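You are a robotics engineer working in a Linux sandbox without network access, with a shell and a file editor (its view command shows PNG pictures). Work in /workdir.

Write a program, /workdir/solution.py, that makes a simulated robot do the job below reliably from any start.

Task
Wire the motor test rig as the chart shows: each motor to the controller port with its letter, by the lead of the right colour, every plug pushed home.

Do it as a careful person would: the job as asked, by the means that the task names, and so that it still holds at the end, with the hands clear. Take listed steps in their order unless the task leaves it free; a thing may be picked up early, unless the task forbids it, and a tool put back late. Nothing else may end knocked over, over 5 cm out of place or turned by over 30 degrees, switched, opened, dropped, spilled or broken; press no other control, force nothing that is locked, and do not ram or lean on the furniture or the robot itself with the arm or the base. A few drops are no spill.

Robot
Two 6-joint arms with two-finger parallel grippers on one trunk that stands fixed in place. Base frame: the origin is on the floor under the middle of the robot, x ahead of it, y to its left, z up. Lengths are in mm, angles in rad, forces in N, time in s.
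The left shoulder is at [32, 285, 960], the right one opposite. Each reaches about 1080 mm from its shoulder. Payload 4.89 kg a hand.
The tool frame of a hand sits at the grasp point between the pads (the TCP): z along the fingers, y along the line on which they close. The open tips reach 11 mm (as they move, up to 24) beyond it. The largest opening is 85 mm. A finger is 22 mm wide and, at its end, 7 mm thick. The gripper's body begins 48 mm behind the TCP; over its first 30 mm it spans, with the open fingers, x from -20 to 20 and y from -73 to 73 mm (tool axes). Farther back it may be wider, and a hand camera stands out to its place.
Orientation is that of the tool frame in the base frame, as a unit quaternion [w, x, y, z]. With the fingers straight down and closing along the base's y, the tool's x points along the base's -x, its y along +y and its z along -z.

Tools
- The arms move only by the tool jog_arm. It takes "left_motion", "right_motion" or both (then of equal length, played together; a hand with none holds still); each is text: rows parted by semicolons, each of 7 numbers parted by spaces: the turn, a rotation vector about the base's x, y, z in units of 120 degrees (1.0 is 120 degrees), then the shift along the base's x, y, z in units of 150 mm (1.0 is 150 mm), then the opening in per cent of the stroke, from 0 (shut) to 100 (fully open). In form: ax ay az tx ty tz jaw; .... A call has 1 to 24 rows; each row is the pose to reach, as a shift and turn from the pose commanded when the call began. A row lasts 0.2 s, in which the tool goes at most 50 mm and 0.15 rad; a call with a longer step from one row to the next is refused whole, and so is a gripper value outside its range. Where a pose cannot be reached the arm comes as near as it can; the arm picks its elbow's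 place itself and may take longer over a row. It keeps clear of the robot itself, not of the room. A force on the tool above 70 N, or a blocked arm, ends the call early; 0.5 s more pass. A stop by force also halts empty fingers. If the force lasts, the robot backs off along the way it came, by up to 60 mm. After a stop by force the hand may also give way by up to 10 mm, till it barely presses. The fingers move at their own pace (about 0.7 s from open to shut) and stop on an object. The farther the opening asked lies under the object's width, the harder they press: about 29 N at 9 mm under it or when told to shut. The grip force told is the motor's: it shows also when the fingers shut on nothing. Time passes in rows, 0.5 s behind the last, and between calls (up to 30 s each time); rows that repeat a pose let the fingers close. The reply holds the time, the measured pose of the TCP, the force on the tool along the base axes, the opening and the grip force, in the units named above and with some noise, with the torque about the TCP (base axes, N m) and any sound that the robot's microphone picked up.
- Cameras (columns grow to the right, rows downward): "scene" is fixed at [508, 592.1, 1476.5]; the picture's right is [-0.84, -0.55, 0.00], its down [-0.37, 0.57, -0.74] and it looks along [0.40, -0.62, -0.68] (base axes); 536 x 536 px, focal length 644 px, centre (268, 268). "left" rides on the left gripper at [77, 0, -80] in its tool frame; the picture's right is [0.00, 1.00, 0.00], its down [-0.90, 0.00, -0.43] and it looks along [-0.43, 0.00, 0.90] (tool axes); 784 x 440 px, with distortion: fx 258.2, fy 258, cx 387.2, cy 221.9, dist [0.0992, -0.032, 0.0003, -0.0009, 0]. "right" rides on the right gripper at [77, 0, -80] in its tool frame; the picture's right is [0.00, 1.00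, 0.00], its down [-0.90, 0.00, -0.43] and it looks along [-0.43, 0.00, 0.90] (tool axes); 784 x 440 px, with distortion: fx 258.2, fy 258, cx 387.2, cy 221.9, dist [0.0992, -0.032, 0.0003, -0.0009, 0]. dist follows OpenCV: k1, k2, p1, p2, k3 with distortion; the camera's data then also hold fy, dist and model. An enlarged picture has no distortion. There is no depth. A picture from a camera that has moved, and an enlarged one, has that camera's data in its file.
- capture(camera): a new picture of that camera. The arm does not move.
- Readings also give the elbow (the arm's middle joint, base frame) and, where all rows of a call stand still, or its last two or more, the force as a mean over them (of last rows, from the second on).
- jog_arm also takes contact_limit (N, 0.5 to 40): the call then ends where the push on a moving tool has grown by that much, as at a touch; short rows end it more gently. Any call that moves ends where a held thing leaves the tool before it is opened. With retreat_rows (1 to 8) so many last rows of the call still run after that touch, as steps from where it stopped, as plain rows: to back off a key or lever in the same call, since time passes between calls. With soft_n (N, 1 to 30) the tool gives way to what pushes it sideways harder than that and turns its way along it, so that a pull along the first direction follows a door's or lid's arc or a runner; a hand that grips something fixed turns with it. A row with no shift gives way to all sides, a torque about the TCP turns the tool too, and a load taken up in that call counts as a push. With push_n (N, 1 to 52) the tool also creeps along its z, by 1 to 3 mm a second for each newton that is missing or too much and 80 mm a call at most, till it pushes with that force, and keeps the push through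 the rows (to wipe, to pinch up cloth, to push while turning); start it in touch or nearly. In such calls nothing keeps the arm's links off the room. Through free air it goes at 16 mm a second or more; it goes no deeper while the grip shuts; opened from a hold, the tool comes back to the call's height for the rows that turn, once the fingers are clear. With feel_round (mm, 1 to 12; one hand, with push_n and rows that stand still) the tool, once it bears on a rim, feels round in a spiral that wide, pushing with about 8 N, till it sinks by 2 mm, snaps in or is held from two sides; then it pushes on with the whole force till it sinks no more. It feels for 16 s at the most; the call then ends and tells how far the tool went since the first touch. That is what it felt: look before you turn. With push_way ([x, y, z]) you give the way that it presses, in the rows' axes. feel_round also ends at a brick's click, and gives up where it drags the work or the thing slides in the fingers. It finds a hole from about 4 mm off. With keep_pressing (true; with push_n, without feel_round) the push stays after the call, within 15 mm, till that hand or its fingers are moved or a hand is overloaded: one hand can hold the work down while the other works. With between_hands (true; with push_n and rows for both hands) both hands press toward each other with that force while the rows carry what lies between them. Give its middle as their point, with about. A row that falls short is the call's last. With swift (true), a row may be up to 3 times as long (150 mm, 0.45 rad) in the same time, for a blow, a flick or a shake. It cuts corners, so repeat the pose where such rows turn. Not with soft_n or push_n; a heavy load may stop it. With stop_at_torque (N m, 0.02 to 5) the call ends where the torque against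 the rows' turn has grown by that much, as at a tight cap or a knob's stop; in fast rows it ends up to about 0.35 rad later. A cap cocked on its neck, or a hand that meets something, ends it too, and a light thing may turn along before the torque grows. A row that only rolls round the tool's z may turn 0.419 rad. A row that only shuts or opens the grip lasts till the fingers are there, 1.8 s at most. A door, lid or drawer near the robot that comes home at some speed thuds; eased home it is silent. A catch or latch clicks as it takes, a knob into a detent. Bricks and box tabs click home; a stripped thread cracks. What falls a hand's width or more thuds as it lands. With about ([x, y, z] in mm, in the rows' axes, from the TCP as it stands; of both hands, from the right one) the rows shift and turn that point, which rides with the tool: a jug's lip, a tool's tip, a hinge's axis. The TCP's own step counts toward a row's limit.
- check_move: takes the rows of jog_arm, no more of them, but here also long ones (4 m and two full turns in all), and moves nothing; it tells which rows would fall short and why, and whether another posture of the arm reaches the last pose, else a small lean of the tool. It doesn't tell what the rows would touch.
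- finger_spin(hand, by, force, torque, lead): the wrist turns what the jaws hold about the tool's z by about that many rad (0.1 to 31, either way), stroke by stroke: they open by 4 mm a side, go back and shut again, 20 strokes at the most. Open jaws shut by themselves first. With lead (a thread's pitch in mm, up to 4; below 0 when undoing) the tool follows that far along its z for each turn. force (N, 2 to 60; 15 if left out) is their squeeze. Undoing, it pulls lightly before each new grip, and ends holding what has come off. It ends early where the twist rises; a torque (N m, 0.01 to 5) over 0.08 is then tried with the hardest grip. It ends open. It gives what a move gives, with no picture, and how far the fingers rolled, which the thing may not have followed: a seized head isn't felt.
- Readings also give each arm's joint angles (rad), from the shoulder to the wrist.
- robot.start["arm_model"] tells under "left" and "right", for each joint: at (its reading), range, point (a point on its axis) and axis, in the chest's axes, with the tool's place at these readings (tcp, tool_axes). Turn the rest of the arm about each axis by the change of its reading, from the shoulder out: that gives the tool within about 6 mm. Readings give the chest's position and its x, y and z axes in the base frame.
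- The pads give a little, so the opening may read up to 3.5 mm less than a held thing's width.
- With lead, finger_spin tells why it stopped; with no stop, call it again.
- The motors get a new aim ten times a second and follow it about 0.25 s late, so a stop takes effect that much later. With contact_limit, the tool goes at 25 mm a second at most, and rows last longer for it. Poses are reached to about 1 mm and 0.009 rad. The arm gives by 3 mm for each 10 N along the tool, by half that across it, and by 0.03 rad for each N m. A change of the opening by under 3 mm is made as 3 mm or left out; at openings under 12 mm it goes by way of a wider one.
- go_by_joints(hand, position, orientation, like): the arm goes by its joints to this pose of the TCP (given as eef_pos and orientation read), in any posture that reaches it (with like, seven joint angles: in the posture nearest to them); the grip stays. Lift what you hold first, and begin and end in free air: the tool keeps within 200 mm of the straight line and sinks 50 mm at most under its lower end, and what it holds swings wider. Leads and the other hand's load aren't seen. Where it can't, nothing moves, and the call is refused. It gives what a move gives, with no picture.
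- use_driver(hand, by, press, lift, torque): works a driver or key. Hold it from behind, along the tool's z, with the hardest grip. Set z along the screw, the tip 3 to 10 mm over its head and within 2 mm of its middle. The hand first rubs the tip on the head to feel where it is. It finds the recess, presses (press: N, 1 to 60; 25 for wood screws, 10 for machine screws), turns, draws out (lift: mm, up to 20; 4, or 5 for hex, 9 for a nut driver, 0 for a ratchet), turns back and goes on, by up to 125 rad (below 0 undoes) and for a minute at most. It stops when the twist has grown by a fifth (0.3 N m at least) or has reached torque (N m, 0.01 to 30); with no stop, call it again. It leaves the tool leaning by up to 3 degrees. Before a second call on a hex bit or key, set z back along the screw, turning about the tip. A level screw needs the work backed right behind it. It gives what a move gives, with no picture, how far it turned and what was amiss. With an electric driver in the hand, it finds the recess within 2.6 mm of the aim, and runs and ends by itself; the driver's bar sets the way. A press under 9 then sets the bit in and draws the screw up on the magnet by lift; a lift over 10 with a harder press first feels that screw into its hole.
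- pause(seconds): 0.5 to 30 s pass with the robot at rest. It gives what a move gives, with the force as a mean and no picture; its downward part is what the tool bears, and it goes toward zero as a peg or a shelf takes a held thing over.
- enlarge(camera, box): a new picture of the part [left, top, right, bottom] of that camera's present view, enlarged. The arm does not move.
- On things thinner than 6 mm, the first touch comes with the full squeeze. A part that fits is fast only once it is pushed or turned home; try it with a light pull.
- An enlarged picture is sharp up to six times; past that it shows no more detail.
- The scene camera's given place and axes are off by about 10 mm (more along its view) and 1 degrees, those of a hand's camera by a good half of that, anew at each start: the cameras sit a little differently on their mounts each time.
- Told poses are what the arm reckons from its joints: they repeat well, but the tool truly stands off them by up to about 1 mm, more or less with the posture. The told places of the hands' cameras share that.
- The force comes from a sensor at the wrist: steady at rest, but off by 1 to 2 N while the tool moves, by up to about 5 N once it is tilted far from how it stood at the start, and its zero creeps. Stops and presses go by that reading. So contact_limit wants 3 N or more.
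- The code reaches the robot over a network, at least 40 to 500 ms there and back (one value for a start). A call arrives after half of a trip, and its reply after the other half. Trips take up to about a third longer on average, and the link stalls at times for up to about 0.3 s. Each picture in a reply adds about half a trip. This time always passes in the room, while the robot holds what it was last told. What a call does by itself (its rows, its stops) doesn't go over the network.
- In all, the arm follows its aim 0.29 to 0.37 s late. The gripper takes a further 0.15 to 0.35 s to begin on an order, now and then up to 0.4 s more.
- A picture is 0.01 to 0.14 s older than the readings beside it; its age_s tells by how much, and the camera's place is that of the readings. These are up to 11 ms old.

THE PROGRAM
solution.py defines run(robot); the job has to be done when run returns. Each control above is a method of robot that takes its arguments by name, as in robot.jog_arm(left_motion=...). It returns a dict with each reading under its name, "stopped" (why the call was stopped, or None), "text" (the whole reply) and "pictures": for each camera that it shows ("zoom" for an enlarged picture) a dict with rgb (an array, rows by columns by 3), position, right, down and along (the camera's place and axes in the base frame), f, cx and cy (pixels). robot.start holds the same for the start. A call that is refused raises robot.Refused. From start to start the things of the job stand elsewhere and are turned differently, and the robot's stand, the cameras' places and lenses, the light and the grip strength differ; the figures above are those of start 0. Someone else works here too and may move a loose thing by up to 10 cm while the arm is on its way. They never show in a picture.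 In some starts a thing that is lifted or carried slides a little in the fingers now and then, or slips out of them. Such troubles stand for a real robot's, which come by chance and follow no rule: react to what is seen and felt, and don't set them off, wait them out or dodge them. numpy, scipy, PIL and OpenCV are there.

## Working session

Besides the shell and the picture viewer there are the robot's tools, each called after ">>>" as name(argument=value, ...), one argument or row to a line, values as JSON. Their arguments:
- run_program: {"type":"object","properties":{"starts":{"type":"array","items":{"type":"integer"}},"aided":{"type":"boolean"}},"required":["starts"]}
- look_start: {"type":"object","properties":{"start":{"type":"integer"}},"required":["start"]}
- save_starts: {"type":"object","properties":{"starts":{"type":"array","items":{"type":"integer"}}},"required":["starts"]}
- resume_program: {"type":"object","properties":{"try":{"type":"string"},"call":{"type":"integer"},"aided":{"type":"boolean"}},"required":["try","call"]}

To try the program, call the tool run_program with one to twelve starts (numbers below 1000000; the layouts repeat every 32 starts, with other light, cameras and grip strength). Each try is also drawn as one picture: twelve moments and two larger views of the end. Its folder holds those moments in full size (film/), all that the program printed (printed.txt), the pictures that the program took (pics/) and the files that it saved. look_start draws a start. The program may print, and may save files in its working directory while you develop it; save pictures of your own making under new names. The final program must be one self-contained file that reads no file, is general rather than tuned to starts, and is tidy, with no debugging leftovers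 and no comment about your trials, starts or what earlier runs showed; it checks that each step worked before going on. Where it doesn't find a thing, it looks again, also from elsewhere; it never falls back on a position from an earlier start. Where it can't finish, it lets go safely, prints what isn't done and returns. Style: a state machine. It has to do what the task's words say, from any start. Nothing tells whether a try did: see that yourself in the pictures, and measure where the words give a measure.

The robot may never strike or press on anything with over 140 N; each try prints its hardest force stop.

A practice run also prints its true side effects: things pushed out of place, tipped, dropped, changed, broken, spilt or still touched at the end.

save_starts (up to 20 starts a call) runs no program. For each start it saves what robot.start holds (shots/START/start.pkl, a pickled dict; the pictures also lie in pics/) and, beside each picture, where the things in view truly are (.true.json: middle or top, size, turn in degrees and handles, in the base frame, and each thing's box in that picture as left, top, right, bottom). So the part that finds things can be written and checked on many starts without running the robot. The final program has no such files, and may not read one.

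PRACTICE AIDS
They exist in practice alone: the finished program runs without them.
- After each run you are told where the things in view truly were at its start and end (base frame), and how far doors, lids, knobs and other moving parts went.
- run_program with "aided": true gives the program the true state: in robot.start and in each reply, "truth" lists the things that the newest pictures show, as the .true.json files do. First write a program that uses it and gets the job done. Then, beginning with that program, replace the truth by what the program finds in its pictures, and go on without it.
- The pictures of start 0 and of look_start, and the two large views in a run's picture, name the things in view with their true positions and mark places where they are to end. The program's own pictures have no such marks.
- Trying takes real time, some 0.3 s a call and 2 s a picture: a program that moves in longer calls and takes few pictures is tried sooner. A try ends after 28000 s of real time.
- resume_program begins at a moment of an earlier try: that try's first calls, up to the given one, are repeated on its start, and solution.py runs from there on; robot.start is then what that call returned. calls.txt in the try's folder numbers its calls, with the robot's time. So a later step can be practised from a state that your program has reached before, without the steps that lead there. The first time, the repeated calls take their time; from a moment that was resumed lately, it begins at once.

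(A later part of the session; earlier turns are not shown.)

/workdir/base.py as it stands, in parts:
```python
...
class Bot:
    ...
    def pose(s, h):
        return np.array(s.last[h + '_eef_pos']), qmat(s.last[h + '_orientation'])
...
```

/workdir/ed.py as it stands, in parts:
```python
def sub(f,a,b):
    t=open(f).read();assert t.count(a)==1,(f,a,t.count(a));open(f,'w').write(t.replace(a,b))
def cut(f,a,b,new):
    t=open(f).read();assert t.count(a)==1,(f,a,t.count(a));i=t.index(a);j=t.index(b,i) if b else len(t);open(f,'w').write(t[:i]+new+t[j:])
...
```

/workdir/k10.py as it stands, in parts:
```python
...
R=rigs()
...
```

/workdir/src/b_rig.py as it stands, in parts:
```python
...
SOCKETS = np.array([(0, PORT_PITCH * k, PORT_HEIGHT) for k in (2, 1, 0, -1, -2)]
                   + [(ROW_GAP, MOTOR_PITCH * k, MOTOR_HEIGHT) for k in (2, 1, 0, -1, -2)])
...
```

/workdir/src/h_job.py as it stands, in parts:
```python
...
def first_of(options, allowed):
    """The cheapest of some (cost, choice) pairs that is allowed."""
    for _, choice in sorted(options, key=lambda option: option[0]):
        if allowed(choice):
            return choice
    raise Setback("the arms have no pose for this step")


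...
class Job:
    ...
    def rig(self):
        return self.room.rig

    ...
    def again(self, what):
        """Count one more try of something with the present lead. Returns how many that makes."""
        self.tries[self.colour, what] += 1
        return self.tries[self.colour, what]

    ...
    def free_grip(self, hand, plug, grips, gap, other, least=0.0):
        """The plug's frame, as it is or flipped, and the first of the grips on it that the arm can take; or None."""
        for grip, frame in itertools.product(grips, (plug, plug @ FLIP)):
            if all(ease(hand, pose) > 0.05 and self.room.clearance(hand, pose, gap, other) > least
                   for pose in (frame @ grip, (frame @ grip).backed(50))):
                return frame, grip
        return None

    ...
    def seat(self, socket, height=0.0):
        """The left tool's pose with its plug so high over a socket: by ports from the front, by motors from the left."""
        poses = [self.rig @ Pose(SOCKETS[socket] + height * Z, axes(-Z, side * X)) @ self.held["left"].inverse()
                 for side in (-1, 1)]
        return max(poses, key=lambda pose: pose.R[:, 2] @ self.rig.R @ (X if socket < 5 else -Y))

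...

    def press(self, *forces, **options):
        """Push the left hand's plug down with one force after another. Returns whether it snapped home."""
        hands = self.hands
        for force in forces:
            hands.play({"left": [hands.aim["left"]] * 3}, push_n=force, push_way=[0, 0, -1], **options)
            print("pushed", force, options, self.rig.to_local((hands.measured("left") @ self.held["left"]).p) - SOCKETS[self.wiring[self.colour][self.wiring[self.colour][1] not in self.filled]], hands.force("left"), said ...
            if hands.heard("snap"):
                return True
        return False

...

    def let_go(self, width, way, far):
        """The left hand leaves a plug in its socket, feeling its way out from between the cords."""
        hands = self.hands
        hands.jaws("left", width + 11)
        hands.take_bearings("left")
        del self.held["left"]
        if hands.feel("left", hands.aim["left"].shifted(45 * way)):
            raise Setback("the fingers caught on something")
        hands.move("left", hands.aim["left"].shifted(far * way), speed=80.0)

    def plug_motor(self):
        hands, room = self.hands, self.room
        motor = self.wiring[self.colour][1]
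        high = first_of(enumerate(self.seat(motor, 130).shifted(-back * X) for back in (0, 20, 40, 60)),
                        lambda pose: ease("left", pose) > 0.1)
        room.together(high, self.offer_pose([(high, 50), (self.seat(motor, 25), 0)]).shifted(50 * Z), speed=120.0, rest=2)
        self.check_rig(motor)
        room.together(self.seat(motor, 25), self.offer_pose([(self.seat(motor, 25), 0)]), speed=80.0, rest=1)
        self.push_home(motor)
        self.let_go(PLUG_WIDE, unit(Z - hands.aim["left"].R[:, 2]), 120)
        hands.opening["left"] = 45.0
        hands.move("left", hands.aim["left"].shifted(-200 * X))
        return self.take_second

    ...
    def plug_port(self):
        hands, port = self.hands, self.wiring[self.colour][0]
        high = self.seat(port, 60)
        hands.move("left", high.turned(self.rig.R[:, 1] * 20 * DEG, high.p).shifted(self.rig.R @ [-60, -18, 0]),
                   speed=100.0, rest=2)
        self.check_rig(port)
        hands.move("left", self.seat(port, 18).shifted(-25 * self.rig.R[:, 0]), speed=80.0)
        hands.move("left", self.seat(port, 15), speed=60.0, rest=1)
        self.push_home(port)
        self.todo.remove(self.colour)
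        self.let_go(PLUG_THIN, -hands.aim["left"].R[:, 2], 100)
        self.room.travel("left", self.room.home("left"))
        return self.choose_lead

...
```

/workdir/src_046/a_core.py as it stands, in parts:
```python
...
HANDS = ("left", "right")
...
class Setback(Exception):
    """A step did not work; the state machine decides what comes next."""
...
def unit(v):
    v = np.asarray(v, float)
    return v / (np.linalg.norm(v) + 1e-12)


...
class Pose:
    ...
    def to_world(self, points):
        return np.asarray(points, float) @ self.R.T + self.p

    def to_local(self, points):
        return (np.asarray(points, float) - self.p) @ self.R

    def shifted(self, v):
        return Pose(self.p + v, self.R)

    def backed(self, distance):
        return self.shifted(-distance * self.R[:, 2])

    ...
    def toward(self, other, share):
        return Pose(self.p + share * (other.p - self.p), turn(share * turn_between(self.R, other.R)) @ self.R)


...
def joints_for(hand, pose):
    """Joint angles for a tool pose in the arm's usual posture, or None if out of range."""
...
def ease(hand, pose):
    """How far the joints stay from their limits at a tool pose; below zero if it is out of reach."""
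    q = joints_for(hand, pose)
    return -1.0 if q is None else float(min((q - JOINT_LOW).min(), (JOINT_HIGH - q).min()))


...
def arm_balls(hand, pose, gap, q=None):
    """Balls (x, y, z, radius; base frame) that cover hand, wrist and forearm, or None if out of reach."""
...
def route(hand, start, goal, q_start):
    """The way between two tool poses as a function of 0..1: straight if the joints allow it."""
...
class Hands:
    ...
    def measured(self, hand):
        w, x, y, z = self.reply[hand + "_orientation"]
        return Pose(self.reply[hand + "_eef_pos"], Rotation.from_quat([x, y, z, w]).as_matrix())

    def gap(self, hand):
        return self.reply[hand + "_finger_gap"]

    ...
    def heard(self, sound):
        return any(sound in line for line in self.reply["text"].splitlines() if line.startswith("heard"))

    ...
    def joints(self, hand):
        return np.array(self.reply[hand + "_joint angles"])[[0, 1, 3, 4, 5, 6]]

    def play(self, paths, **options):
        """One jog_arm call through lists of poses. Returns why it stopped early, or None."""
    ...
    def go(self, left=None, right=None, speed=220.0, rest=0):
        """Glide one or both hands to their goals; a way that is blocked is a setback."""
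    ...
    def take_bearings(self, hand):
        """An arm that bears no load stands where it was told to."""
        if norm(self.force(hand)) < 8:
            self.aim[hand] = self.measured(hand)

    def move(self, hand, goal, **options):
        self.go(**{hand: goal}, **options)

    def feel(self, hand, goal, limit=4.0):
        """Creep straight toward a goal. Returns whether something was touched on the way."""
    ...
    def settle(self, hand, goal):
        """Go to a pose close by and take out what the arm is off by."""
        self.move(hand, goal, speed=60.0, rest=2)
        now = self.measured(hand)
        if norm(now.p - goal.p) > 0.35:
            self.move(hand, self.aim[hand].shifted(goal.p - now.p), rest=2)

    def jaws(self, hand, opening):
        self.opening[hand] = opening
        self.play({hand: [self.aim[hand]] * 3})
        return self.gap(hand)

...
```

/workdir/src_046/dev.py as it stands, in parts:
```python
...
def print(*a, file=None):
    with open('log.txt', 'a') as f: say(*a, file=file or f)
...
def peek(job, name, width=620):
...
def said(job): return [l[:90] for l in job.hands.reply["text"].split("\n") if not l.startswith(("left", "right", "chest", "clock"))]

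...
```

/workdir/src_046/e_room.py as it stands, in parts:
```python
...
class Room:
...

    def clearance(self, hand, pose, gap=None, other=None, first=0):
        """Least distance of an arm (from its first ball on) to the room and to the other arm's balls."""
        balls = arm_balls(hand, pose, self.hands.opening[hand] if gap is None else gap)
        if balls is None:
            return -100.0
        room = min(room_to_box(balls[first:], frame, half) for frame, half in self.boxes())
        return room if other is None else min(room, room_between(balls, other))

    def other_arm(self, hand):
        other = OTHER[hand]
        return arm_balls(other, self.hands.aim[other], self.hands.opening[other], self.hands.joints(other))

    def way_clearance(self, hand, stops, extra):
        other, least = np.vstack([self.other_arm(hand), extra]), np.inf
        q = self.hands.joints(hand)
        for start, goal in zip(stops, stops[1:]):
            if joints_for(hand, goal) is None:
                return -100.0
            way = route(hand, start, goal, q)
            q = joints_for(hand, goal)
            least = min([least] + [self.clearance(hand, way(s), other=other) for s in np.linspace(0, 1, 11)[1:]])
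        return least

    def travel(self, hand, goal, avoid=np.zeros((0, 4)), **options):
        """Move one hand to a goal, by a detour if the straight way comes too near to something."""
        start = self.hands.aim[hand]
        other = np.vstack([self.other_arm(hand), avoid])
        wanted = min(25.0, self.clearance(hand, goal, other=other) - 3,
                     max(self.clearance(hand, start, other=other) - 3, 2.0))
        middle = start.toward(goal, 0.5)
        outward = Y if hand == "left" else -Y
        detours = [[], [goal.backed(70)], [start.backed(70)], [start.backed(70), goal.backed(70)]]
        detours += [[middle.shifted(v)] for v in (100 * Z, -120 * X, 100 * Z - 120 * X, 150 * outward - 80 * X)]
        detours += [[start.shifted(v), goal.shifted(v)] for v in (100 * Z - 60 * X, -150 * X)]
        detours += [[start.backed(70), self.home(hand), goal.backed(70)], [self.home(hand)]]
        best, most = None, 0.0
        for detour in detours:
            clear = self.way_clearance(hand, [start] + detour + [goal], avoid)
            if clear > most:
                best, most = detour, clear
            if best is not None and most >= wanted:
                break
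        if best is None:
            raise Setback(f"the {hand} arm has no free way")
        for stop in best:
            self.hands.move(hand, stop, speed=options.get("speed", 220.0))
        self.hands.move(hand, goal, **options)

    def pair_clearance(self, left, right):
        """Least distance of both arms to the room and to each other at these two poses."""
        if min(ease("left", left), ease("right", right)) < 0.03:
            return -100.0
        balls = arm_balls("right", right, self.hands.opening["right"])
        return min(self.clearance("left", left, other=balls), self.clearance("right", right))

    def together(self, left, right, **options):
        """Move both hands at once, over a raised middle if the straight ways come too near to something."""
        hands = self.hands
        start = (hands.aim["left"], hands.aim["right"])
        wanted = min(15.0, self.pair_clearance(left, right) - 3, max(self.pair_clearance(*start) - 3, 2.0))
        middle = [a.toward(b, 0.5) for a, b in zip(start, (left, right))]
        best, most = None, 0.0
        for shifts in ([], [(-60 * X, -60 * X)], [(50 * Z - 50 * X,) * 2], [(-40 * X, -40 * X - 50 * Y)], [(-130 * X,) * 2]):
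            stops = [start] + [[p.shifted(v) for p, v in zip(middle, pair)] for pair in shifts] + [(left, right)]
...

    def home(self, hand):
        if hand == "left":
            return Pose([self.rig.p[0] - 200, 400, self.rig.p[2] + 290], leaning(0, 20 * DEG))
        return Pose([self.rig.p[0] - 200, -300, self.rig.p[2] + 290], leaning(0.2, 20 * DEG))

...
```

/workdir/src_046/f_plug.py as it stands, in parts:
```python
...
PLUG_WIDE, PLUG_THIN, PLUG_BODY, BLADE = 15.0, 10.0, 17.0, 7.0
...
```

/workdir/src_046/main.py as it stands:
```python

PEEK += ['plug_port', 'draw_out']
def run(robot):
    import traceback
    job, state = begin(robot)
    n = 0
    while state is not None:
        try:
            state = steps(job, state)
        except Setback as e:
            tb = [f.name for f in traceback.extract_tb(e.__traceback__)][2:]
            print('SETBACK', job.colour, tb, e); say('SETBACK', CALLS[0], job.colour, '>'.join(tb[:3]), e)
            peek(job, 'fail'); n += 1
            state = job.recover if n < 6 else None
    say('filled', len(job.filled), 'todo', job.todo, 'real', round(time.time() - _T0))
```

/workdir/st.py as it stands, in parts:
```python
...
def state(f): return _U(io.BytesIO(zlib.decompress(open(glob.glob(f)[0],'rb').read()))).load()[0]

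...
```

```bash
cd /workdir && cat src/dev.py src/main.py mk.py ed.py k27.py src/probe17.py
```

```text
def desc(p): return f"p={p.p} tilt={math.acos(np.clip(-p.R[2,2],-1,1))/DEG:.1f} nose={p.R[:,2]} wide_az={azimuth(p.R[:,0])/DEG:.1f}"
# ---- hooks
import pickle, time, os
_T0 = time.time()
_N = [0]
TAG = ['']
np.set_printoptions(precision=2, suppress=True, linewidth=200)
say = print
def print(*a, file=None):
    with open('log.txt', 'a') as f: say(*a, file=file or f)
_look = Hands.look
def _save(name, obj):
    pickle.dump(obj, open(name, 'wb'))
def _dlook(self, hand, target, width):
    v = _look(self, hand, target, width)
    _N[0] += 1
    v.n = _N[0]
    import sys
    tag = sys._getframe(1).f_code.co_name
    rec = dict(n=v.n, tag=tag, note=TAG[0], hand=hand, jpg=cv2.imencode('.png', np.clip(v.rgb * self.white[hand] / WHITE + .5, 0, 255).astype(np.uint8)[:, :, ::-1])[1], white=self.white[hand], f=v.f, centre=v.centre, told=(v.told.p, v.told.R), pose=(v.pose.p, v.pose.R),
               tools={h: (self.measured(h).p, self.measured(h).R, self.gap(h)) for h in HANDS}, target=np.array(target), clock=self.reply['clock'])
    _save('v%03d.pkl' % v.n, rec)
    return v
Hands.look = _dlook
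_play = Hands.play
def _dplay(self, paths, **o):
    import sys
    r = _play(self, paths, **o)
    with open('moves.txt', 'a') as f:
        fr = sys._getframe(1); names = []
        while fr and len(names) < 4: names.append(fr.f_code.co_name); fr = fr.f_back
        for h in paths:
            print('#%d' % CALLS[0], '%.1f' % self.reply['clock'], 'rt%.0f' % (time.time() - _T0), '<'.join(names), h, len(paths[h]), paths[h][-1].p.round(1), self.measured(h).p, 'F', self.force(h), 'gap', self.gap(h), o or '', r or '',
              [l for l in self.reply['text'].split('\n') if not l.startswith(('left', 'right', 'chest', 'clock'))] or '', file=f)
    return r
Hands.play = _dplay

CALLS = [0]
RESUME = None
KEEP_BENCH = [False]
class _Counted:
    def __init__(self, robot): self._r = robot; self.start = robot.start; self.Refused = robot.Refused
    def __getattr__(self, name):
        f = getattr(self._r, name)
        def g(**k):
            r = f(**k)
            CALLS[0] += 1
            return r
        return g
class _P(pickle.Pickler):
    def persistent_id(self, o):
        if isinstance(o, _Counted): return 'robot'
        if isinstance(o, type) and globals().get(o.__name__) is o: return 'C' + o.__name__
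class _U(pickle.Unpickler):
    def persistent_load(self, k): return _ROBOT[0] if k == 'robot' else globals()[k[1:]]
_ROBOT = [None]
def _checkpoint(job, name):
    import copy, io, zlib
    j = copy.copy(job); h = j.hands = copy.copy(job.hands); j.lead = None; j.bench = job.bench if name not in ('choose_lead', 'find_rig') and KEEP_BENCH[0] else None
    h.reply = {k: v for k, v in h.reply.items() if k not in ('pictures', 'truth')}
    h.lens = {k: dict(v, rgb=np.zeros(v['rgb'].shape[:2] + (0,))) for k, v in h.lens.items()}
    j.room = copy.copy(j.room); j.room.hands = h
    b = io.BytesIO(); _P(b, 1).dump((j, name, CALLS[0], _N[0]))
    open('state_%03d_%s.bin' % (CALLS[0], name), 'wb').write(zlib.compress(b.getvalue()))
def begin(robot):
    import io, zlib
    robot = _ROBOT[0] = _Counted(robot)
    if RESUME is None:
        job = Job(robot); return job, job.find_rig
    job, name, CALLS[0], _N[0] = min((_U(io.BytesIO(zlib.decompress(r))).load() for r in RESUME), key=lambda s: sum(norm(np.subtract(robot.start[h + '_eef_pos'], s[0].hands.reply[h + '_eef_pos'])) for h in HANDS) + abs(robot.start['clock'] - s[0].hands.reply['clock']))
    print('resumed', name, np.array(robot.start.get('left_eef_pos', [0, 0, 0])) - job.hands.reply['left_eef_pos'], np.array(robot.start.get('right_eef_pos', [0, 0, 0])) - job.hands.reply['right_eef_pos'])
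    return job, getattr(job, name)
def truth_of(job, cam='left'):
    t = job.hands.robot.capture(camera=cam).get('truth') or []
    return [(x['centre'], x.get('yaw'), x.get('tilt')) for x in (t['things'] if isinstance(t, dict) else t) if x['name'] == job.colour + ' plug']
PEEK = []
def peek(job, name, width=620):
    robot = job.hands.robot
    s = job.__dict__.get('scene')
    if s is None:
        s = robot.capture(camera='scene')['pictures']['scene']; s = job.scene = {k: v for k, v in s.items() if k != 'rgb'}
    d = job.rig.to_world([10, -90, 170]) - s['position']
    v = np.array([d @ s['right'], d @ s['down'], d @ s['along']])
    c = v[:2] / v[2] * s['f'] + [s['cx'], s['cy']]; h = min(width / 2 * s['f'] / v[2], 267)
    c = np.clip(c, h, 536 - h)
    p = robot.enlarge(camera='scene', box=[int(x) for x in (*(c - h), *(c + h))])['pictures']['zoom']
    cv2.imwrite('peek_%03d_%s.jpg' % (CALLS[0], name), p['rgb'][:, :, ::-1])
def steps(job, state, until=None):
    while state is not None and state.__name__ != until:
        TAG[0] = job.colour
        _checkpoint(job, state.__name__)
        print('--', state.__name__, job.colour, 'call', CALLS[0], 'pic', _N[0] + 1, 't', job.hands.reply['clock'])
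        name = state.__name__
        state = state()
        if name in PEEK: peek(job, name)
    if state is not None: _checkpoint(job, state.__name__)
    return state
def resync(job, robot):
    h = job.hands; h.reply = robot.start
    for k in HANDS: h.aim[k] = h.measured(k)
def said(job): return [l[:90] for l in job.hands.reply["text"].split("\n") if not l.startswith(("left", "right", "chest", "clock"))]

TRU = [False]
def tru(job, tag, plug=None):
    if not TRU[0]: return
    t = job.hands.robot.capture(camera='scene').get('truth') or []
    t = [x for x in (t['things'] if isinstance(t, dict) else t) if x['name'] == job.colour + ' plug']
    if plug is not None and t:
        x = min(t, key=lambda x: norm(x['centre'] - plug.p))
        say(' ', tag, 'off', plug.to_local(x['centre']) - [0, 0, -5.5], x['centre'], x.get('yaw'), x.get('tilt'))
    elif t:
        x = min(t, key=lambda x: x['centre'][2]); say(' ', tag, x['centre'], x.get('yaw'), x.get('tilt'))
def things(job, *names):
    t = job.hands.robot.capture(camera='scene').get('truth') or []
    return [x for x in (t['things'] if isinstance(t, dict) else t) if x['name'] in names]
def rig_state(job, tag, hand='left'):
    r = job.rig; F = job.hands.force(hand) @ r.R
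    t = things(job, 'motor test rig', 'red plug')
    say(tag, 'hand', r.to_local(job.hands.measured(hand).p).round(), 'F', F.round(1), *[(r.to_local(x['centre']).round(), x.get('yaw')) if 'rig' in x['name'] else r.to_local(x['centre']).round() for x in t])

PEEK += ['plug_port', 'fetch_lead', 'return_rig']
def run(robot):
    import traceback
    job, state = begin(robot)
    n = 0
    while state is not None:
        try:
            state = steps(job, state)
        except Setback as e:
            tb = [f.name for f in traceback.extract_tb(e.__traceback__)][2:]
            print('SETBACK', job.colour, tb, e); say('SETBACK', CALLS[0], job.colour, '>'.join(tb[:3]), e)
            peek(job, 'fail'); n += 1
            state = job.recover if n < 6 else None
    say('filled', len(job.filled), 'todo', job.todo, 'real', round(time.time() - _T0))
#!/usr/bin/env python3
"""mk.py main.py [state.bin ...]"""
import sys,glob,py_compile
t=''.join(open(f).read() for f in sorted(glob.glob('/workdir/src/[a-h]_*.py')))
if len(sys.argv)==1: t=''.join(l for l in t.splitlines(True) if not l.rstrip().endswith('#dbg'))
if len(sys.argv)>1:
    t+=open('/workdir/src/dev.py').read()
    if len(sys.argv)>2: t+='RESUME = %r\n'%[open(glob.glob(a)[0],'rb').read() for a in sys.argv[2:]]
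    t+=open(sys.argv[1]).read()
open('/workdir/solution.py','w').write(t);py_compile.compile('/workdir/solution.py',doraise=True)
def sub(f,a,b):
    t=open(f).read();assert t.count(a)==1,(f,a,t.count(a));open(f,'w').write(t.replace(a,b))
def cut(f,a,b,new):
    t=open(f).read();assert t.count(a)==1,(f,a,t.count(a));i=t.index(a);j=t.index(b,i) if b else len(t);open(f,'w').write(t[:i]+new+t[j:])
A,B,C,D,E,F,H=['/workdir/src/'+n+'.py' for n in 'a_core b_rig c_chart d_leads e_room f_plug h_job'.split()]
exec(open('st.py').read())
import sys
for run,call in (('051_start47',274),('051_start53',194),('051_start63',331),('051_start59',167),('051_start34',478)):
    f=glob.glob(f'runs/{run}/state_{call:03d}_plug_motor.bin') or glob.glob(f'runs/{run}/state_{call-1:03d}_plug_motor.bin')
    job=state(f[0]); hands=job.hands; room=job.room
    motor=job.wiring[job.colour][1]
    high = first_of(enumerate(job.seat(motor, 130).shifted(-back * X) for back in (0, 20, 40, 60)), lambda pose: ease("left", pose) > 0.1)
    right=job.offer_pose([(high, 50), (job.seat(motor, 25), 0)]).shifted(50 * Z)
    a=(hands.aim['left'],hands.aim['right'])
    print(run,job.colour,'rig',job.rig.p,job.yaw/DEG)
    print(' L',desc(a[0]),'->',desc(high)); print(' R',desc(a[1]),'->',desc(right))
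    for s in np.linspace(0,1,9):
        l,r=a[0].toward(high,s),a[1].toward(right,s)
        print('  ',s,joints_for('left',l),joints_for('right',r),round(room.pair_clearance(l,r),1))

def run(robot):
    job, state = begin(robot)
    resync(job, robot)
    hands, room = job.hands, job.room
    hands.opening['left'] = 21.0
    way = -hands.aim['left'].R[:, 2]
    for k in range(7):
        hit = hands.feel('left', hands.aim['left'].shifted(20 * way))
        t = things(job, 'motor test rig')
        say(k, hit, job.rig.to_local(hands.measured('left').p), hands.force('left'), [(x['centre'], x['yaw']) for x in t], said(job))
        if hit or k in (0, 3):
            peek(job, 'r%d' % k, 380)
            hands.look('left', hands.measured('left').p + 30 * hands.aim['left'].R[:, 2], 400)
        if hit: break
    hands.opening['right'] = 60.0
    for toward, lean in ((80, 40), (40, 10), (90, 65)):
        try: room.look_from('right', hands.measured('left').p, toward * DEG, lean * DEG, 280, 260)
        except Setback as e: say(e)
```

```bash
cd /workdir && cat st.py lib.py && python3 k27.py
```

```text
exec(open('lib.py').read())
import zlib,io
class _U(pickle.Unpickler):
    def persistent_load(self, k): return None if k == 'robot' else globals()[k[1:]]
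def state(f): return _U(io.BytesIO(zlib.decompress(open(glob.glob(f)[0],'rb').read()))).load()[0]

def cases(kind):
    import re
    out=[]
    for f in sorted(glob.glob('runs/*/log.txt')):
        run=f.split('/')[1]
        if run<'024': continue
        for l in open(f):
            w=l.split()
            if re.match('-- '+kind,l): out.append((run,int(w[4]),int(w[6]),w[2]))
    return out
import glob,pickle,os,time
for _f in sorted(glob.glob('/workdir/src/[a-h]_*.py')):
    if os.path.basename(_f)[1]=='_': exec(compile(open(_f).read(),_f,'exec'))
from mont import mont
np.set_printoptions(precision=2,suppress=True,linewidth=200)
def load(run,n):
    r=pickle.load(open(glob.glob(f'/workdir/runs/{run}')[0]+f'/v{n:03d}.pkl','rb'))
    v=View.__new__(View);v.rgb=cv2.imdecode(r['jpg'],1)[:,:,::-1].astype(np.float32);v.rgb=(v.rgb*(WHITE/r.get('white',WHITE))).astype(np.float32);v.f=r['f'];v.centre=r['centre']
    v.told=Pose(*r['told']);v.pose=Pose(*r['pose']);v.r=r;v.n=n;v.hand=r['hand'];v.tag=r['tag']
    v.tools={h:Pose(*t[:2]) for h,t in r['tools'].items()};v.gaps={h:t[2] for h,t in r['tools'].items()}
    v.clear=np.ones(v.rgb.shape[:2],np.float32);v.hide(placed(v.tools[v.hand],hand_balls(v.gaps[v.hand])[:FINGER_BALLS]))
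    return v
def loadall(run): return [load(run,int(f[-7:-4])) for f in sorted(glob.glob(f'/workdir/runs/{run}/v???.pkl'))]
def bgr(v): return np.ascontiguousarray(np.clip(v.rgb if hasattr(v,'rgb') else v,0,255).astype(np.uint8)[:,:,::-1])
def dots(im,uv,col=(255,0,255),r=2):
    for u in np.reshape(uv,(-1,2)): cv2.circle(im,(int(u[0]*8),int(u[1]*8)),int(r*8),col,-1,cv2.LINE_AA,3)
    return im
def crop(v,plug,w=50,edges=True,extra=None):
    c=v.project(plug.to_world(PLUG_MIDDLE));s=v.scale(plug.p);k=300/(w*s)
    M=np.array([[k,0,150-k*c[0]],[0,k,150-k*c[1]]]);im=cv2.warpAffine(bgr(v),M,(300,300),flags=cv2.INTER_CUBIC)
    if edges: dots(im,visible_edges(v,plug)[1]*k+M[:,2],r=.9)
    if extra is not None: dots(im,v.project(extra)*k+M[:,2],(0,255,255),r=1.2)
    return im
exec(open('/workdir/src/dev.py').read().split('# ---- hooks')[0])
051_start47 red rig [768.72 268.5  748.85] -13.558429445322684
 L p=[ 803.93    5.51 1210.74] tilt=61.3 nose=[ 0.16 -0.86 -0.48] wide_az=25.7 -> p=[828.77 261.56 974.68] tilt=41.7 nose=[-0.16 -0.65 -0.75] wide_az=76.4
 R p=[758.24  -5.57 964.95] tilt=77.6 nose=[-0.27  0.94 -0.21] wide_az=-64.8 -> p=[671.93 161.2  903.44] tilt=68.0 nose=[ 0.16  0.91 -0.37] wide_az=-100.0
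   0.0 [ 0.1   0.61  1.04  2.12  0.57 -2.08] [ 0.07  0.91  1.01  1.15  0.3  -2.4 ] 134.8
   0.125 [ 0.06  0.6   1.07  2.01  0.6  -2.11] [ 0.1   0.85  1.19  1.55  0.27 -2.11] -100.0
   0.25 [ 0.03  0.6   1.08  1.91  0.63 -2.13] [ 0.13  0.83  1.33  1.99  0.26 -1.76] -100.0
   0.375 [-0.01  0.61  1.08  1.81  0.67 -2.14] [ 0.16  0.85  1.4   2.41  0.28 -1.42] 118.4
   0.5 [-0.04  0.64  1.06  1.71  0.71 -2.15] [ 0.19  0.88  1.44  2.73  0.33 -1.14] 113.0
   0.625 [-0.07  0.67  1.04  1.63  0.76 -2.14] [ 0.23  0.9   1.45  2.96  0.39 -0.93] 107.7
   0.75 [-0.1   0.72  1.    1.54  0.81 -2.13] [ 0.27  0.92  1.46  3.12  0.47 -0.77] 102.4
   0.875 [-0.14  0.77  0.95  1.46  0.86 -2.11] [ 0.32  0.93  1.47  3.24  0.56 -0.66] 97.2
   1.0 [-0.16  0.83  0.89  1.39  0.91 -2.09] [ 0.36  0.94  1.48  3.32  0.65 -0.56] 92.0
051_start53 yellow rig [768.47 373.81 748.89] 13.266803355652431
 L p=[ 750.78  -37.72 1225.18] tilt=61.6 nose=[-0.07 -0.88 -0.48] wide_az=10.2 -> p=[838.5  338.25 975.35] tilt=42.2 nose=[ 0.15 -0.65 -0.74] wide_az=103.3
 R p=[708.07 -38.01 962.8 ] tilt=82.3 nose=[-0.46  0.88 -0.13] wide_az=-47.8 -> p=[735.68 178.32 903.15] tilt=68.0 nose=[ 0.16  0.91 -0.37] wide_az=-100.0
   0.0 [ 0.15  0.62  0.89  1.64  0.5  -2.48] [ 0.05  1.    0.83  0.57  0.45 -2.9 ] 124.1
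   0.125 [ 0.09  0.58  1.03  1.72  0.53 -2.37] [ 0.07  0.93  0.98  0.81  0.37 -2.72] 119.6
   0.25 [ 0.03  0.55  1.13  1.78  0.56 -2.26] [ 0.1   0.87  1.14  1.18  0.29 -2.43] 115.3
   0.375 [-0.03  0.54  1.2   1.82  0.59 -2.15] None -100.0
   0.5 [-0.08  0.54  1.25  1.85  0.63 -2.05] [ 0.17  0.88  1.37  2.3   0.26 -1.5 ] -100.0
   0.625 [-0.14  0.56  1.28  1.86  0.68 -1.95] [ 0.21  0.94  1.35  2.73  0.32 -1.11] 103.2
   0.75 [-0.19  0.59  1.29  1.88  0.73 -1.85] [ 0.26  0.99  1.31  2.97  0.41 -0.85] 99.3
   0.875 [-0.24  0.62  1.28  1.88  0.78 -1.74] [ 0.3   1.02  1.27  3.1   0.52 -0.69] 95.5
   1.0 [-0.28  0.67  1.25  1.87  0.84 -1.64] [ 0.35  1.05  1.23  3.18  0.64 -0.57] 91.7
051_start63 white rig [775.61 164.92 747.99] 10.412974870960548
 L p=[ 810.5   -97.62 1210.29] tilt=61.4 nose=[ 0.16 -0.86 -0.48] wide_az=25.5 -> p=[822.95 239.27 974.46] tilt=41.9 nose=[ 0.12 -0.66 -0.74] wide_az=100.4
 R p=[ 765.63 -108.1   951.58] tilt=80.9 nose=[-0.23  0.96 -0.16] wide_az=-78.8 -> p=[713.43  83.63 903.06] tilt=68.0 nose=[ 0.16  0.91 -0.37] wide_az=-100.0
   0.0 [ 0.24  0.76  0.82  2.22  0.64 -1.88] [-0.07  0.92  1.01  0.85  0.34 -2.67] 116.2
   0.125 [ 0.19  0.7   0.96  2.23  0.66 -1.83] [-0.04  0.85  1.17  1.16  0.29 -2.45] 113.0
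   0.25 [ 0.14  0.66  1.07  2.22  0.67 -1.78] [-0.01  0.81  1.33  1.55  0.26 -2.15] -100.0
   0.375 [ 0.09  0.63  1.15  2.2   0.69 -1.74] [ 0.02  0.79  1.44  2.    0.25 -1.8 ] -100.0
   0.5 [ 0.04  0.61  1.21  2.17  0.72 -1.7 ] [ 0.06  0.82  1.5   2.42  0.27 -1.46] -100.0
   0.625 [-0.01  0.61  1.26  2.13  0.74 -1.66] [ 0.1   0.85  1.52  2.74  0.32 -1.18] 101.1
   0.75 [-0.06  0.61  1.29  2.08  0.77 -1.62] [ 0.14  0.88  1.53  2.96  0.39 -0.97] 98.2
   0.875 [-0.11  0.63  1.3   2.03  0.8  -1.58] [ 0.18  0.9   1.52  3.1   0.47 -0.83] 95.4
   1.0 [-0.15  0.65  1.3   1.98  0.84 -1.53] [ 0.23  0.91  1.52  3.2   0.55 -0.72] 92.5
051_start59 yellow rig [782.49 335.35 747.87] 16.086189201164327
 L p=[ 766.11   13.93 1223.83] tilt=61.7 nose=[-0.08 -0.88 -0.47] wide_az=9.9 -> p=[853.91 304.22 973.81] tilt=42.5 nose=[ 0.19 -0.65 -0.74] wide_az=106.1
 R p=[724.19  10.97 965.57] tilt=77.9 nose=[-0.3   0.93 -0.21] wide_az=-72.9 -> p=[758.46 138.24 901.86] tilt=68.0 nose=[ 0.16  0.91 -0.37] wide_az=-100.0
   0.0 [ 0.08  0.62  0.86  1.47  0.49 -2.64] [ 0.1   0.85  1.12  1.19  0.3  -2.37] 135.9
   0.125 [ 0.03  0.59  0.99  1.59  0.52 -2.48] [ 0.11  0.83  1.23  1.54  0.27 -2.1 ] -100.0
   0.25 [-0.01  0.57  1.09  1.7   0.54 -2.33] [ 0.14  0.84  1.31  1.94  0.26 -1.78] -100.0
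   0.375 [-0.05  0.57  1.16  1.78  0.58 -2.18] [ 0.16  0.87  1.35  2.31  0.28 -1.46] -100.0
   0.5 [-0.09  0.57  1.21  1.85  0.62 -2.03] [ 0.18  0.91  1.34  2.6   0.32 -1.2 ] 113.5
   0.625 [-0.13  0.59  1.25  1.9   0.67 -1.9 ] [ 0.21  0.95  1.32  2.81  0.37 -1.  ] 108.0
   0.75 [-0.17  0.61  1.26  1.94  0.72 -1.76] [ 0.23  0.99  1.3   2.95  0.44 -0.85] 102.4
   0.875 [-0.2   0.65  1.26  1.97  0.77 -1.63] [ 0.26  1.01  1.27  3.06  0.51 -0.73] 96.9
   1.0 [-0.23  0.69  1.24  1.98  0.83 -1.51] [ 0.29  1.04  1.25  3.13  0.59 -0.64] 91.4
051_start34 blue rig [669.84 215.73 749.15] -1.3662388930903127
 L p=[ 705.09  -97.39 1224.95] tilt=61.2 nose=[ 0.17 -0.86 -0.48] wide_az=25.9 -> p=[732.71 335.51 974.84] tilt=41.5 nose=[-0.02 -0.66 -0.75] wide_az=88.6
 R p=[670.96 -88.9  977.78] tilt=87.4 nose=[-0.69  0.72 -0.05] wide_az=35.3 -> p=[596.9  204.08 904.15] tilt=68.0 nose=[ 0.16  0.91 -0.37] wide_az=-100.0
   0.0 [ 0.27  0.49  1.22  2.4   0.67 -1.83] [0.03 1.14 0.55 0.19 0.74 2.89] 133.4
   0.125 [ 0.2   0.44  1.33  2.33  0.67 -1.85] None -100.0
   0.25 [ 0.13  0.4   1.41  2.23  0.67 -1.88] None -100.0
   0.375 [ 0.05  0.38  1.47  2.13  0.68 -1.92] [ 0.13  0.81  1.24  0.94  0.31 -2.85] 112.4
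   0.5 [-0.03  0.37  1.5   2.02  0.71 -1.96] None -100.0
   0.625 [-0.1   0.38  1.51  1.92  0.74 -1.99] None -100.0
   0.75 [-0.17  0.41  1.51  1.82  0.78 -2.01] [ 0.3   0.87  1.62  3.2   0.37 -0.87] 97.7
   0.875 [-0.24  0.45  1.48  1.74  0.84 -2.01] [ 0.38  0.89  1.61  3.39  0.54 -0.62] 87.0
   1.0 [-0.31  0.51  1.44  1.67  0.89 -2.  ] [ 0.47  0.9   1.59  3.47  0.74 -0.46] 79.7
```

```bash
cd /workdir && cp -r src src_051 && cat > k32.py <<'EOF'
exec(open('st.py').read())
for kind,hand in (('let_hang','left'),('plug_motor','right'),('plug_port','left')):
    q=[]
    for f in sorted(glob.glob(f'runs/0[45][0-9]_*/state_*_{kind}.bin')):
        try: job=state(f)
        except Exception as e: continue
        q.append(job.hands.joints(hand))
    q=np.array(q); print(kind,len(q)); print(np.sort(q[:,5]).round(1)); print(np.sort(q[:,4]).round(2))
EOF
python3 k32.py
```

```text
let_hang 54
[-2.7 -2.6 -2.5 -2.5 -2.3 -2.1 -2.  -1.9 -1.9 -1.8  0.1  0.2  0.2  0.2  0.2  0.2  0.2  0.2  0.2  0.2  0.2  0.2  0.2  0.2  0.2  0.2  0.2  0.2  0.2  0.2  0.2  0.2  0.2  0.2  0.3  0.3  0.3  0.3  0.3
  0.3  0.3  0.3  0.3  0.3  0.3  0.3  0.3  0.3  0.4  0.4  0.4  0.5  0.6  0.6]
[0.49 0.49 0.5  0.5  0.57 0.64 0.64 0.67 0.9  0.98 1.27 1.39 1.39 1.46 1.46 1.46 1.47 1.47 1.47 1.47 1.48 1.48 1.48 1.49 1.5  1.51 1.51 1.51 1.51 1.52 1.52 1.52 1.52 1.53 1.53 1.53 1.54 1.55 1.56
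 1.57 1.57 1.58 1.58 1.58 1.58 1.59 1.6  1.6  1.6  1.65 1.67 1.7  1.91 1.96]
plug_motor 53
[-2.9 -2.9 -2.9 -2.8 -2.8 -2.7 -2.7 -2.6 -2.4 -2.4 -2.4 -2.4 -2.4 -2.3 -2.2 -2.  -1.8 -1.4 -1.3 -1.2 -1.2 -1.  -0.9 -0.8 -0.8 -0.5 -0.5 -0.5 -0.4 -0.3 -0.3 -0.3 -0.3 -0.3 -0.3 -0.3 -0.3 -0.3 -0.3
 -0.3 -0.3 -0.3 -0.3 -0.2 -0.1 -0.1  0.2  0.3  0.3  0.6  0.6  2.8  2.9]
[0.3  0.3  0.3  0.3  0.33 0.34 0.34 0.34 0.34 0.34 0.35 0.35 0.35 0.36 0.36 0.39 0.4  0.4  0.43 0.44 0.45 0.46 0.46 0.46 0.51 0.53 0.54 0.56 0.56 0.65 0.66 0.68 0.7  0.74 0.79 0.8  0.83 0.87 0.88
 0.9  0.92 0.94 0.96 0.97 1.14 1.18 1.82 2.08 2.14 2.16 2.22 2.26 2.36]
plug_port 42
[-0.2 -0.2 -0.1 -0.1 -0.1 -0.1 -0.1 -0.  -0.  -0.  -0.  -0.   0.   0.   0.   0.   0.1  0.1  0.1  0.1  0.1  0.1  0.1  0.1  0.1  0.1  0.2  0.2  0.2  0.2  0.2  0.2  0.2  0.2  0.2  0.2  0.2  0.3  0.3
  0.3  0.3  0.3]
[1.1  1.16 1.22 1.24 1.25 1.27 1.29 1.3  1.3  1.31 1.32 1.38 1.4  1.4  1.44 1.49 1.5  1.5  1.5  1.51 1.53 1.55 1.57 1.58 1.58 1.6  1.61 1.61 1.62 1.62 1.62 1.63 1.63 1.63 1.65 1.67 1.67 1.7  1.75
 1.81 1.83 1.89]
```

```bash
cd /workdir && cat k28.py && python3 k28.py 051 | cut -c1-230
```

```text
import glob,re,sys
for d in sorted(glob.glob(f'runs/{sys.argv[1]}_*')):
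    out=[];cur=None
    for l in open(d+'/log.txt'):
        if l.startswith('-- plug_'): cur=[l.split()[1][5]+l.split()[2][0]];out.append(cur)
        m=re.match(r'pushed (\d+) (\{.*?\}) \[(.*?)\] \[(.*?)\] (.*)',l)
        if m and m[1]!='1': cur.append(f"{m[1]}{'s' if len(m[2])>2 else ''}:{float(m[3].split()[2]):.1f}"+('!' if 'snap' in m[5] else ''))
    print(d[5:],' | '.join(' '.join(c) for c in out if len(c)>1))
051_start34 mg 12:6.7 22:2.9 30:0.7! | pg 12:5.8 22:5.5 30:5.5 38:-0.5! | my 12:7.2 22:4.4 30:1.0! | py 12:3.6 22:0.3! | mr 12:6.0 22:4.8 30:-0.3! | pr 12:5.1 22:1.1! | mw 12:6.7 22:6.0 30:6.0 38:0.8! | pw 12:7.6 22:7.2 3:7.3 10s:
051_start36 mg 12:-0.6! | pg 12:6.0 22:0.7! | my 12:0.3! | py 12:5.6 22:0.3! | mr 12:6.5 22:6.4 3:6.4 10s:5.1 14:0.9! | pr 12:6.1 22:3.5 30:-0.3! | mw 12:6.0 22:-0.1! | pw 12:7.3 22:7.0 3:6.9 10s:1.0! | mb 12:-0.3! | pb 12:6.4 22:
051_start37 mg 12:5.3 22:-0.1! | pg 12:-0.2! | my 12:7.5 22:2.8! | py 12:6.5 22:6.3 30:6.3 38:0.1! | mr 12:6.2 22:2.7 30:-0.0! | pr 12:0.4! | mw 12:6.8 22:0.8! | pw 12:7.8 22:1.7! | mb 12:6.0 22:4.8 30:-0.6! | pb 12:2.3 22:0.4!
051_start39 mg 12:4.2 22:-0.2! | pg 12:6.8 22:6.6 3:6.8 10s:3.4 14:3.3 23:0.0!
051_start41 mg 12:5.5 22:1.1! | pg 12:0.8! | my 12:2.4 22:0.2! | py 12:0.5! | mr 12:5.1 22:1.9 30:0.1! | pr 12:1.1! | mw 12:4.5 22:1.0! | pw 12:1.0! | mb 12:5.5 22:1.8 30:-0.4! | pb 12:7.0 22:6.9 3:4.2 10s:2.9 14:1.0!
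051_start42 mg 12:7.3 22:7.3 3:7.4 10s:5.0 14:4.9 23:1.6! | pg 12:1.5 22:-0.2! | my 12:6.4 22:6.5 3:6.4 10s:4.3 14:4.3 23:0.2! | py 12:1.9! | mr 12:5.9 22:0.3! | pr 12:6.2 22:0.7! | mw 12:8.1 22:7.9 3:6.6 10s:5.2 14:5.2 23:2.2! | 
051_start45 mg 12:6.1 22:5.7 30:0.0! | pg 12:6.5 22:6.3 30:6.1 38:-1.0!
051_start47 mg 12:1.7 22:-0.6! | pg 12:0.2! | my 12:4.7 22:0.4! | py 12:0.4! | mr 12:3.2 22:-0.5! | pr 12:0.4! | mw 12:6.0 22:1.8! | pw 12:6.7 22:0.5! | mb 12:4.1 22:-0.1! | pb 12:3.9 22:0.5!
051_start52 mg 12:5.6 22:0.2! | pg 12:2.9 22:-0.4! | my 12:5.7 22:5.3 30:-0.1! | py 12:6.1 22:6.0 30:5.9 38:5.9 46:-3.6!
051_start53 mg 12:4.9 22:-0.2! | pg 12:3.3 22:0.2! | my 12:7.3 22:7.3 3:7.3 10s:3.6 14:1.2!
051_start59 mg 12:2.7! | pg 12:5.7 22:0.8! | my 12:7.6 22:7.4 3:7.5 10s:5.7 14:5.7 23:2.5 31:0.6! | py 12:5.8 22:5.8 30:5.6 38:2.4 46:-4.5 3:-4.3 10s:-4.3 14:-4.2 23:-4.3 31:-4.4 39:-4.3 46:-4.3 | py 12:-2.6 22:-2.8 30:-2.9 38:-4.
051_start63 mg 12:2.0! | pg 12:3.8 22:0.3! | my 12:3.8 22:1.3! | py 12:5.7 22:5.6 30:5.7 38:5.5 46:-2.9! | mr 12:3.2 22:0.9! | pr 12:6.1 22:0.4!
```

```bash
cd /workdir && cat > e1.py <<'EOF'
from ed import *
# 1 together by route
cut(E,'    def way_clearance(','    def travel(','''    def ways(self, hand, stops):
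        """Poses along a hand's way through some stops, or None if one of these is out of reach."""
        joints = [self.hands.joints(hand)] + [joints_for(hand, stop) for stop in stops]
        if any(q is None for q in joints):
            return None
        legs = [route(hand, *leg) for leg in zip([self.hands.aim[hand], *stops], stops, joints)]
        return [leg(s) for leg in legs for s in np.linspace(0, 1, 11)[1:]]

    @staticmethod
    def freest(choices, clearance, at_start, at_goal, enough):
        """The first way that keeps clear enough, else the clearest; it may be as tight as its start."""
        enough = min(enough, at_goal - 3, max(at_start - 3, 2.0))
        best, most = None, min(0.0, max(at_start - 1, -40.0))
        for choice in choices:
            clear = clearance(choice)
            if clear > most:
                best, most = choice, clear
            if best is not None and most >= enough:
                break
        if best is None:
            raise Setback("there is no free way")
        return best

''')
cut(E,'    def travel(','    def home(','''    def travel(self, hand, goal, avoid=np.zeros((0, 4)), **options):
        """Move one hand to a goal, by a detour if the straight way comes too near to something."""
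        start, other = self.hands.aim[hand], np.vstack([self.other_arm(hand), avoid])
        middle = start.toward(goal, 0.5)
        aside = Y if hand == "left" else -Y
        detours = [[], [goal.backed(70)], [start.backed(70)], [start.backed(70), goal.backed(70)]]
        detours += [[middle.shifted(v)] for v in (100 * Z, -120 * X, 100 * Z - 120 * X, 150 * aside - 80 * X)]
        detours += [[start.shifted(v), goal.shifted(v)] for v in (100 * Z - 60 * X, -150 * X)]
        detours += [[start.backed(70), self.home(hand), goal.backed(70)], [self.home(hand)]]

        def least(poses):
            return min(self.clearance(hand, pose, other=other) for pose in poses) if poses else -100.0

        for stop in self.freest(detours, lambda stops: least(self.ways(hand, stops + [goal])),
                                least([start]), least([goal]), 25.0):
            self.hands.move(hand, stop, speed=options.get("speed", 220.0))
        self.hands.move(hand, goal, **options)

    def pair_clearance(self, left, right, margin=0.03):
        """Least distance of both arms to the room and to each other at these two poses."""
        if min(ease("left", left), ease("right", right)) < margin:
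            return -100.0
        balls = arm_balls("right", right, self.hands.opening["right"])
        return min(self.clearance("left", left, other=balls), self.clearance("right", right))

    def together(self, left, right, **options):
        """Move both hands at once, by a detour if the straight ways come too near to something."""
        start = [self.hands.aim[hand] for hand in HANDS]
        middle = [a.toward(b, 0.5) for a, b in zip(start, (left, right))]
        shifts = [(-60 * X,) * 2, (50 * Z - 50 * X,) * 2, (-40 * X, -40 * X - 50 * Y), (-130 * X,) * 2]
        detours = [[]] + [[[pose.shifted(v) for pose, v in zip(middle, pair)]] for pair in shifts]

        def least(detour):
            ways = [self.ways(hand, list(stops)) for hand, stops in zip(HANDS, zip(*detour, (left, right)))]
            return min(self.pair_clearance(*pair, 0.0) for pair in zip(*ways)) if all(ways) else -100.0

        for stop in self.freest(detours, least, self.pair_clearance(*start, 0.0), self.pair_clearance(left, right), 15.0):
            self.hands.go(*stop, **options)
        self.hands.go(left, right, **options)

''')
sub(E,'''    def clearance(self, hand, pose, gap=None, other=None, first=0):
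        """Least distance of an arm (from its first ball on) to the room and to the other arm's balls."""''','''    def clearance(self, hand, pose, gap=None, other=None):
        """Least distance of an arm to the room and to the other arm's balls."""''')
sub(E,'balls[first:]','balls')
sub(H,'''            if all(ease(hand, pose) > 0.05 and self.room.clearance(hand, pose, gap, other) > least
                   for pose''','''            # From a roll beyond 2 rad the wrist would have to unwind by a full turn, with the cord in hand.
            if all(ease(hand, pose) > 0.05 and joints_for(hand, pose)[5] < 2
                   and self.room.clearance(hand, pose, gap, other) > least
                   for pose''')
# 2, 3 let_go
cut(H,'    def let_go(','    def plug_motor(','''    def back_out(self, shift):
        """Draw the left hand out from between the cords; where one catches it, give way sideways."""
        hands, way = self.hands, unit(shift)
        end, free = hands.aim["left"].p + shift, hands.force("left")
        for _ in range(6):
            here = hands.aim["left"]
            if not hands.feel("left", here.shifted(way * ((end - here.p) @ way))):
                return
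            push = hands.force("left") - free
            print("caught", self.rig.to_local(hands.aim["left"].p), push)  #dbg
            peek(self, "caught", 380)  #dbg
            hands.feel("left", hands.aim["left"].shifted(20 * unit(push - way * (push @ way)) - 10 * way))
        raise Setback("the fingers are caught on something")

    def let_go(self, width, way, far):
        """The left hand leaves a plug in its socket."""
        hands = self.hands
        hands.jaws("left", width + 11)
        hands.take_bearings("left")
        del self.held["left"]
        self.back_out(45 * way)
        self.back_out(first_of(enumerate(far * way - back * X for back in (0, 30, 60, 100)),
                               lambda shift: ease("left", hands.aim["left"].shifted(shift)) > 0.02))

''')
sub(H,'self.let_go(PLUG_THIN, -hands.aim["left"].R[:, 2], 100)','self.let_go(PLUG_THIN, unit(0.45 * Z - hands.aim["left"].R[:, 2]), 110)')
# 4 push
cut(H,'    def press(','    def back_out(','''    def height(self, socket):
        """How far the left hand is above where it would hold its plug home in a socket."""
        return (self.hands.measured("left").p - self.seat(socket).p)[2]

    def press(self, socket, *forces, **options):
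        """Push the left hand's plug down with one force after another. Returns whether it snapped home."""
        hands = self.hands
        for force in forces:
            hands.play({"left": [hands.aim["left"]] * 3}, push_n=force, push_way=[0, 0, -1], **options)
            print("pushed", force, options, self.rig.to_local((hands.measured("left") @ self.held["left"]).p) - SOCKETS[socket], hands.force("left"), said(self)[:2])  #dbg
            if hands.heard("snap"):
                self.filled.add(socket)
            if socket in self.filled or self.height(socket) < -2:
                break
        return socket in self.filled

    def feel_for_slot(self, socket):
        """Feel round on a socket's rim, and set the plug upright again."""
        hands, held = self.hands, self.held["left"]
        if self.press(socket, 3) or self.press(socket, 10, feel_round=5):
            return
        upright, tip = self.seat(socket), (hands.measured("left") @ held).to_world(BLADE * Z)
        hands.move("left", upright.shifted(tip - (upright @ held).to_world(BLADE * Z) + 0.5 * Z), rest=2)
        if hands.heard("snap"):
            self.filled.add(socket)

    def press_shoulders(self, socket):
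        """Push a plug that stands in its slot with the finger ends on top of it, on both sides of the cord."""
        hands = self.hands
        hands.jaws("left", hands.gap("left") + 8)
        hands.move("left", self.seat(socket, PLUG_BODY + 4), speed=40.0)
        hands.jaws("left", 6.0)
        self.press(socket, 15, 28, 40, 50)

    def push_home(self, socket):
        """Push the left hand's plug into a socket; only a plug that has entered the slot is pushed hard."""
        self.hands.settle("left", self.seat(socket, BLADE + 3))
        for _ in range(3):
            if socket in self.filled or self.press(socket, 12, 22):
                break
            if self.height(socket) < BLADE - 2:
                if not self.press(socket, 30, 38):
                    self.press(socket, 1)
                    self.press_shoulders(socket)
                break
            self.feel_for_slot(socket)
        if not self.press(socket, 1):
            raise Setback(f"the {self.colour} plug did not snap home")

''')
EOF
python3 e1.py && ./mk.py && grep -n "filled" src/h_job.py
```

```text
48:        self.filled = set()   # sockets with a plug snapped home
519:            rig, seen = track_rig(view, self.rig, [k for k in range(10) if k not in self.filled])
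536:                self.filled.add(socket)
537:            if socket in self.filled or self.height(socket) < -2:
539:        return socket in self.filled
549:            self.filled.add(socket)
563:            if socket in self.filled or self.press(socket, 12, 22):
680:        if motor in self.filled and port not in self.filled:
705:        return self.choose_lead if self.filled else self.find_rig
730:                if socket not in self.filled:
```

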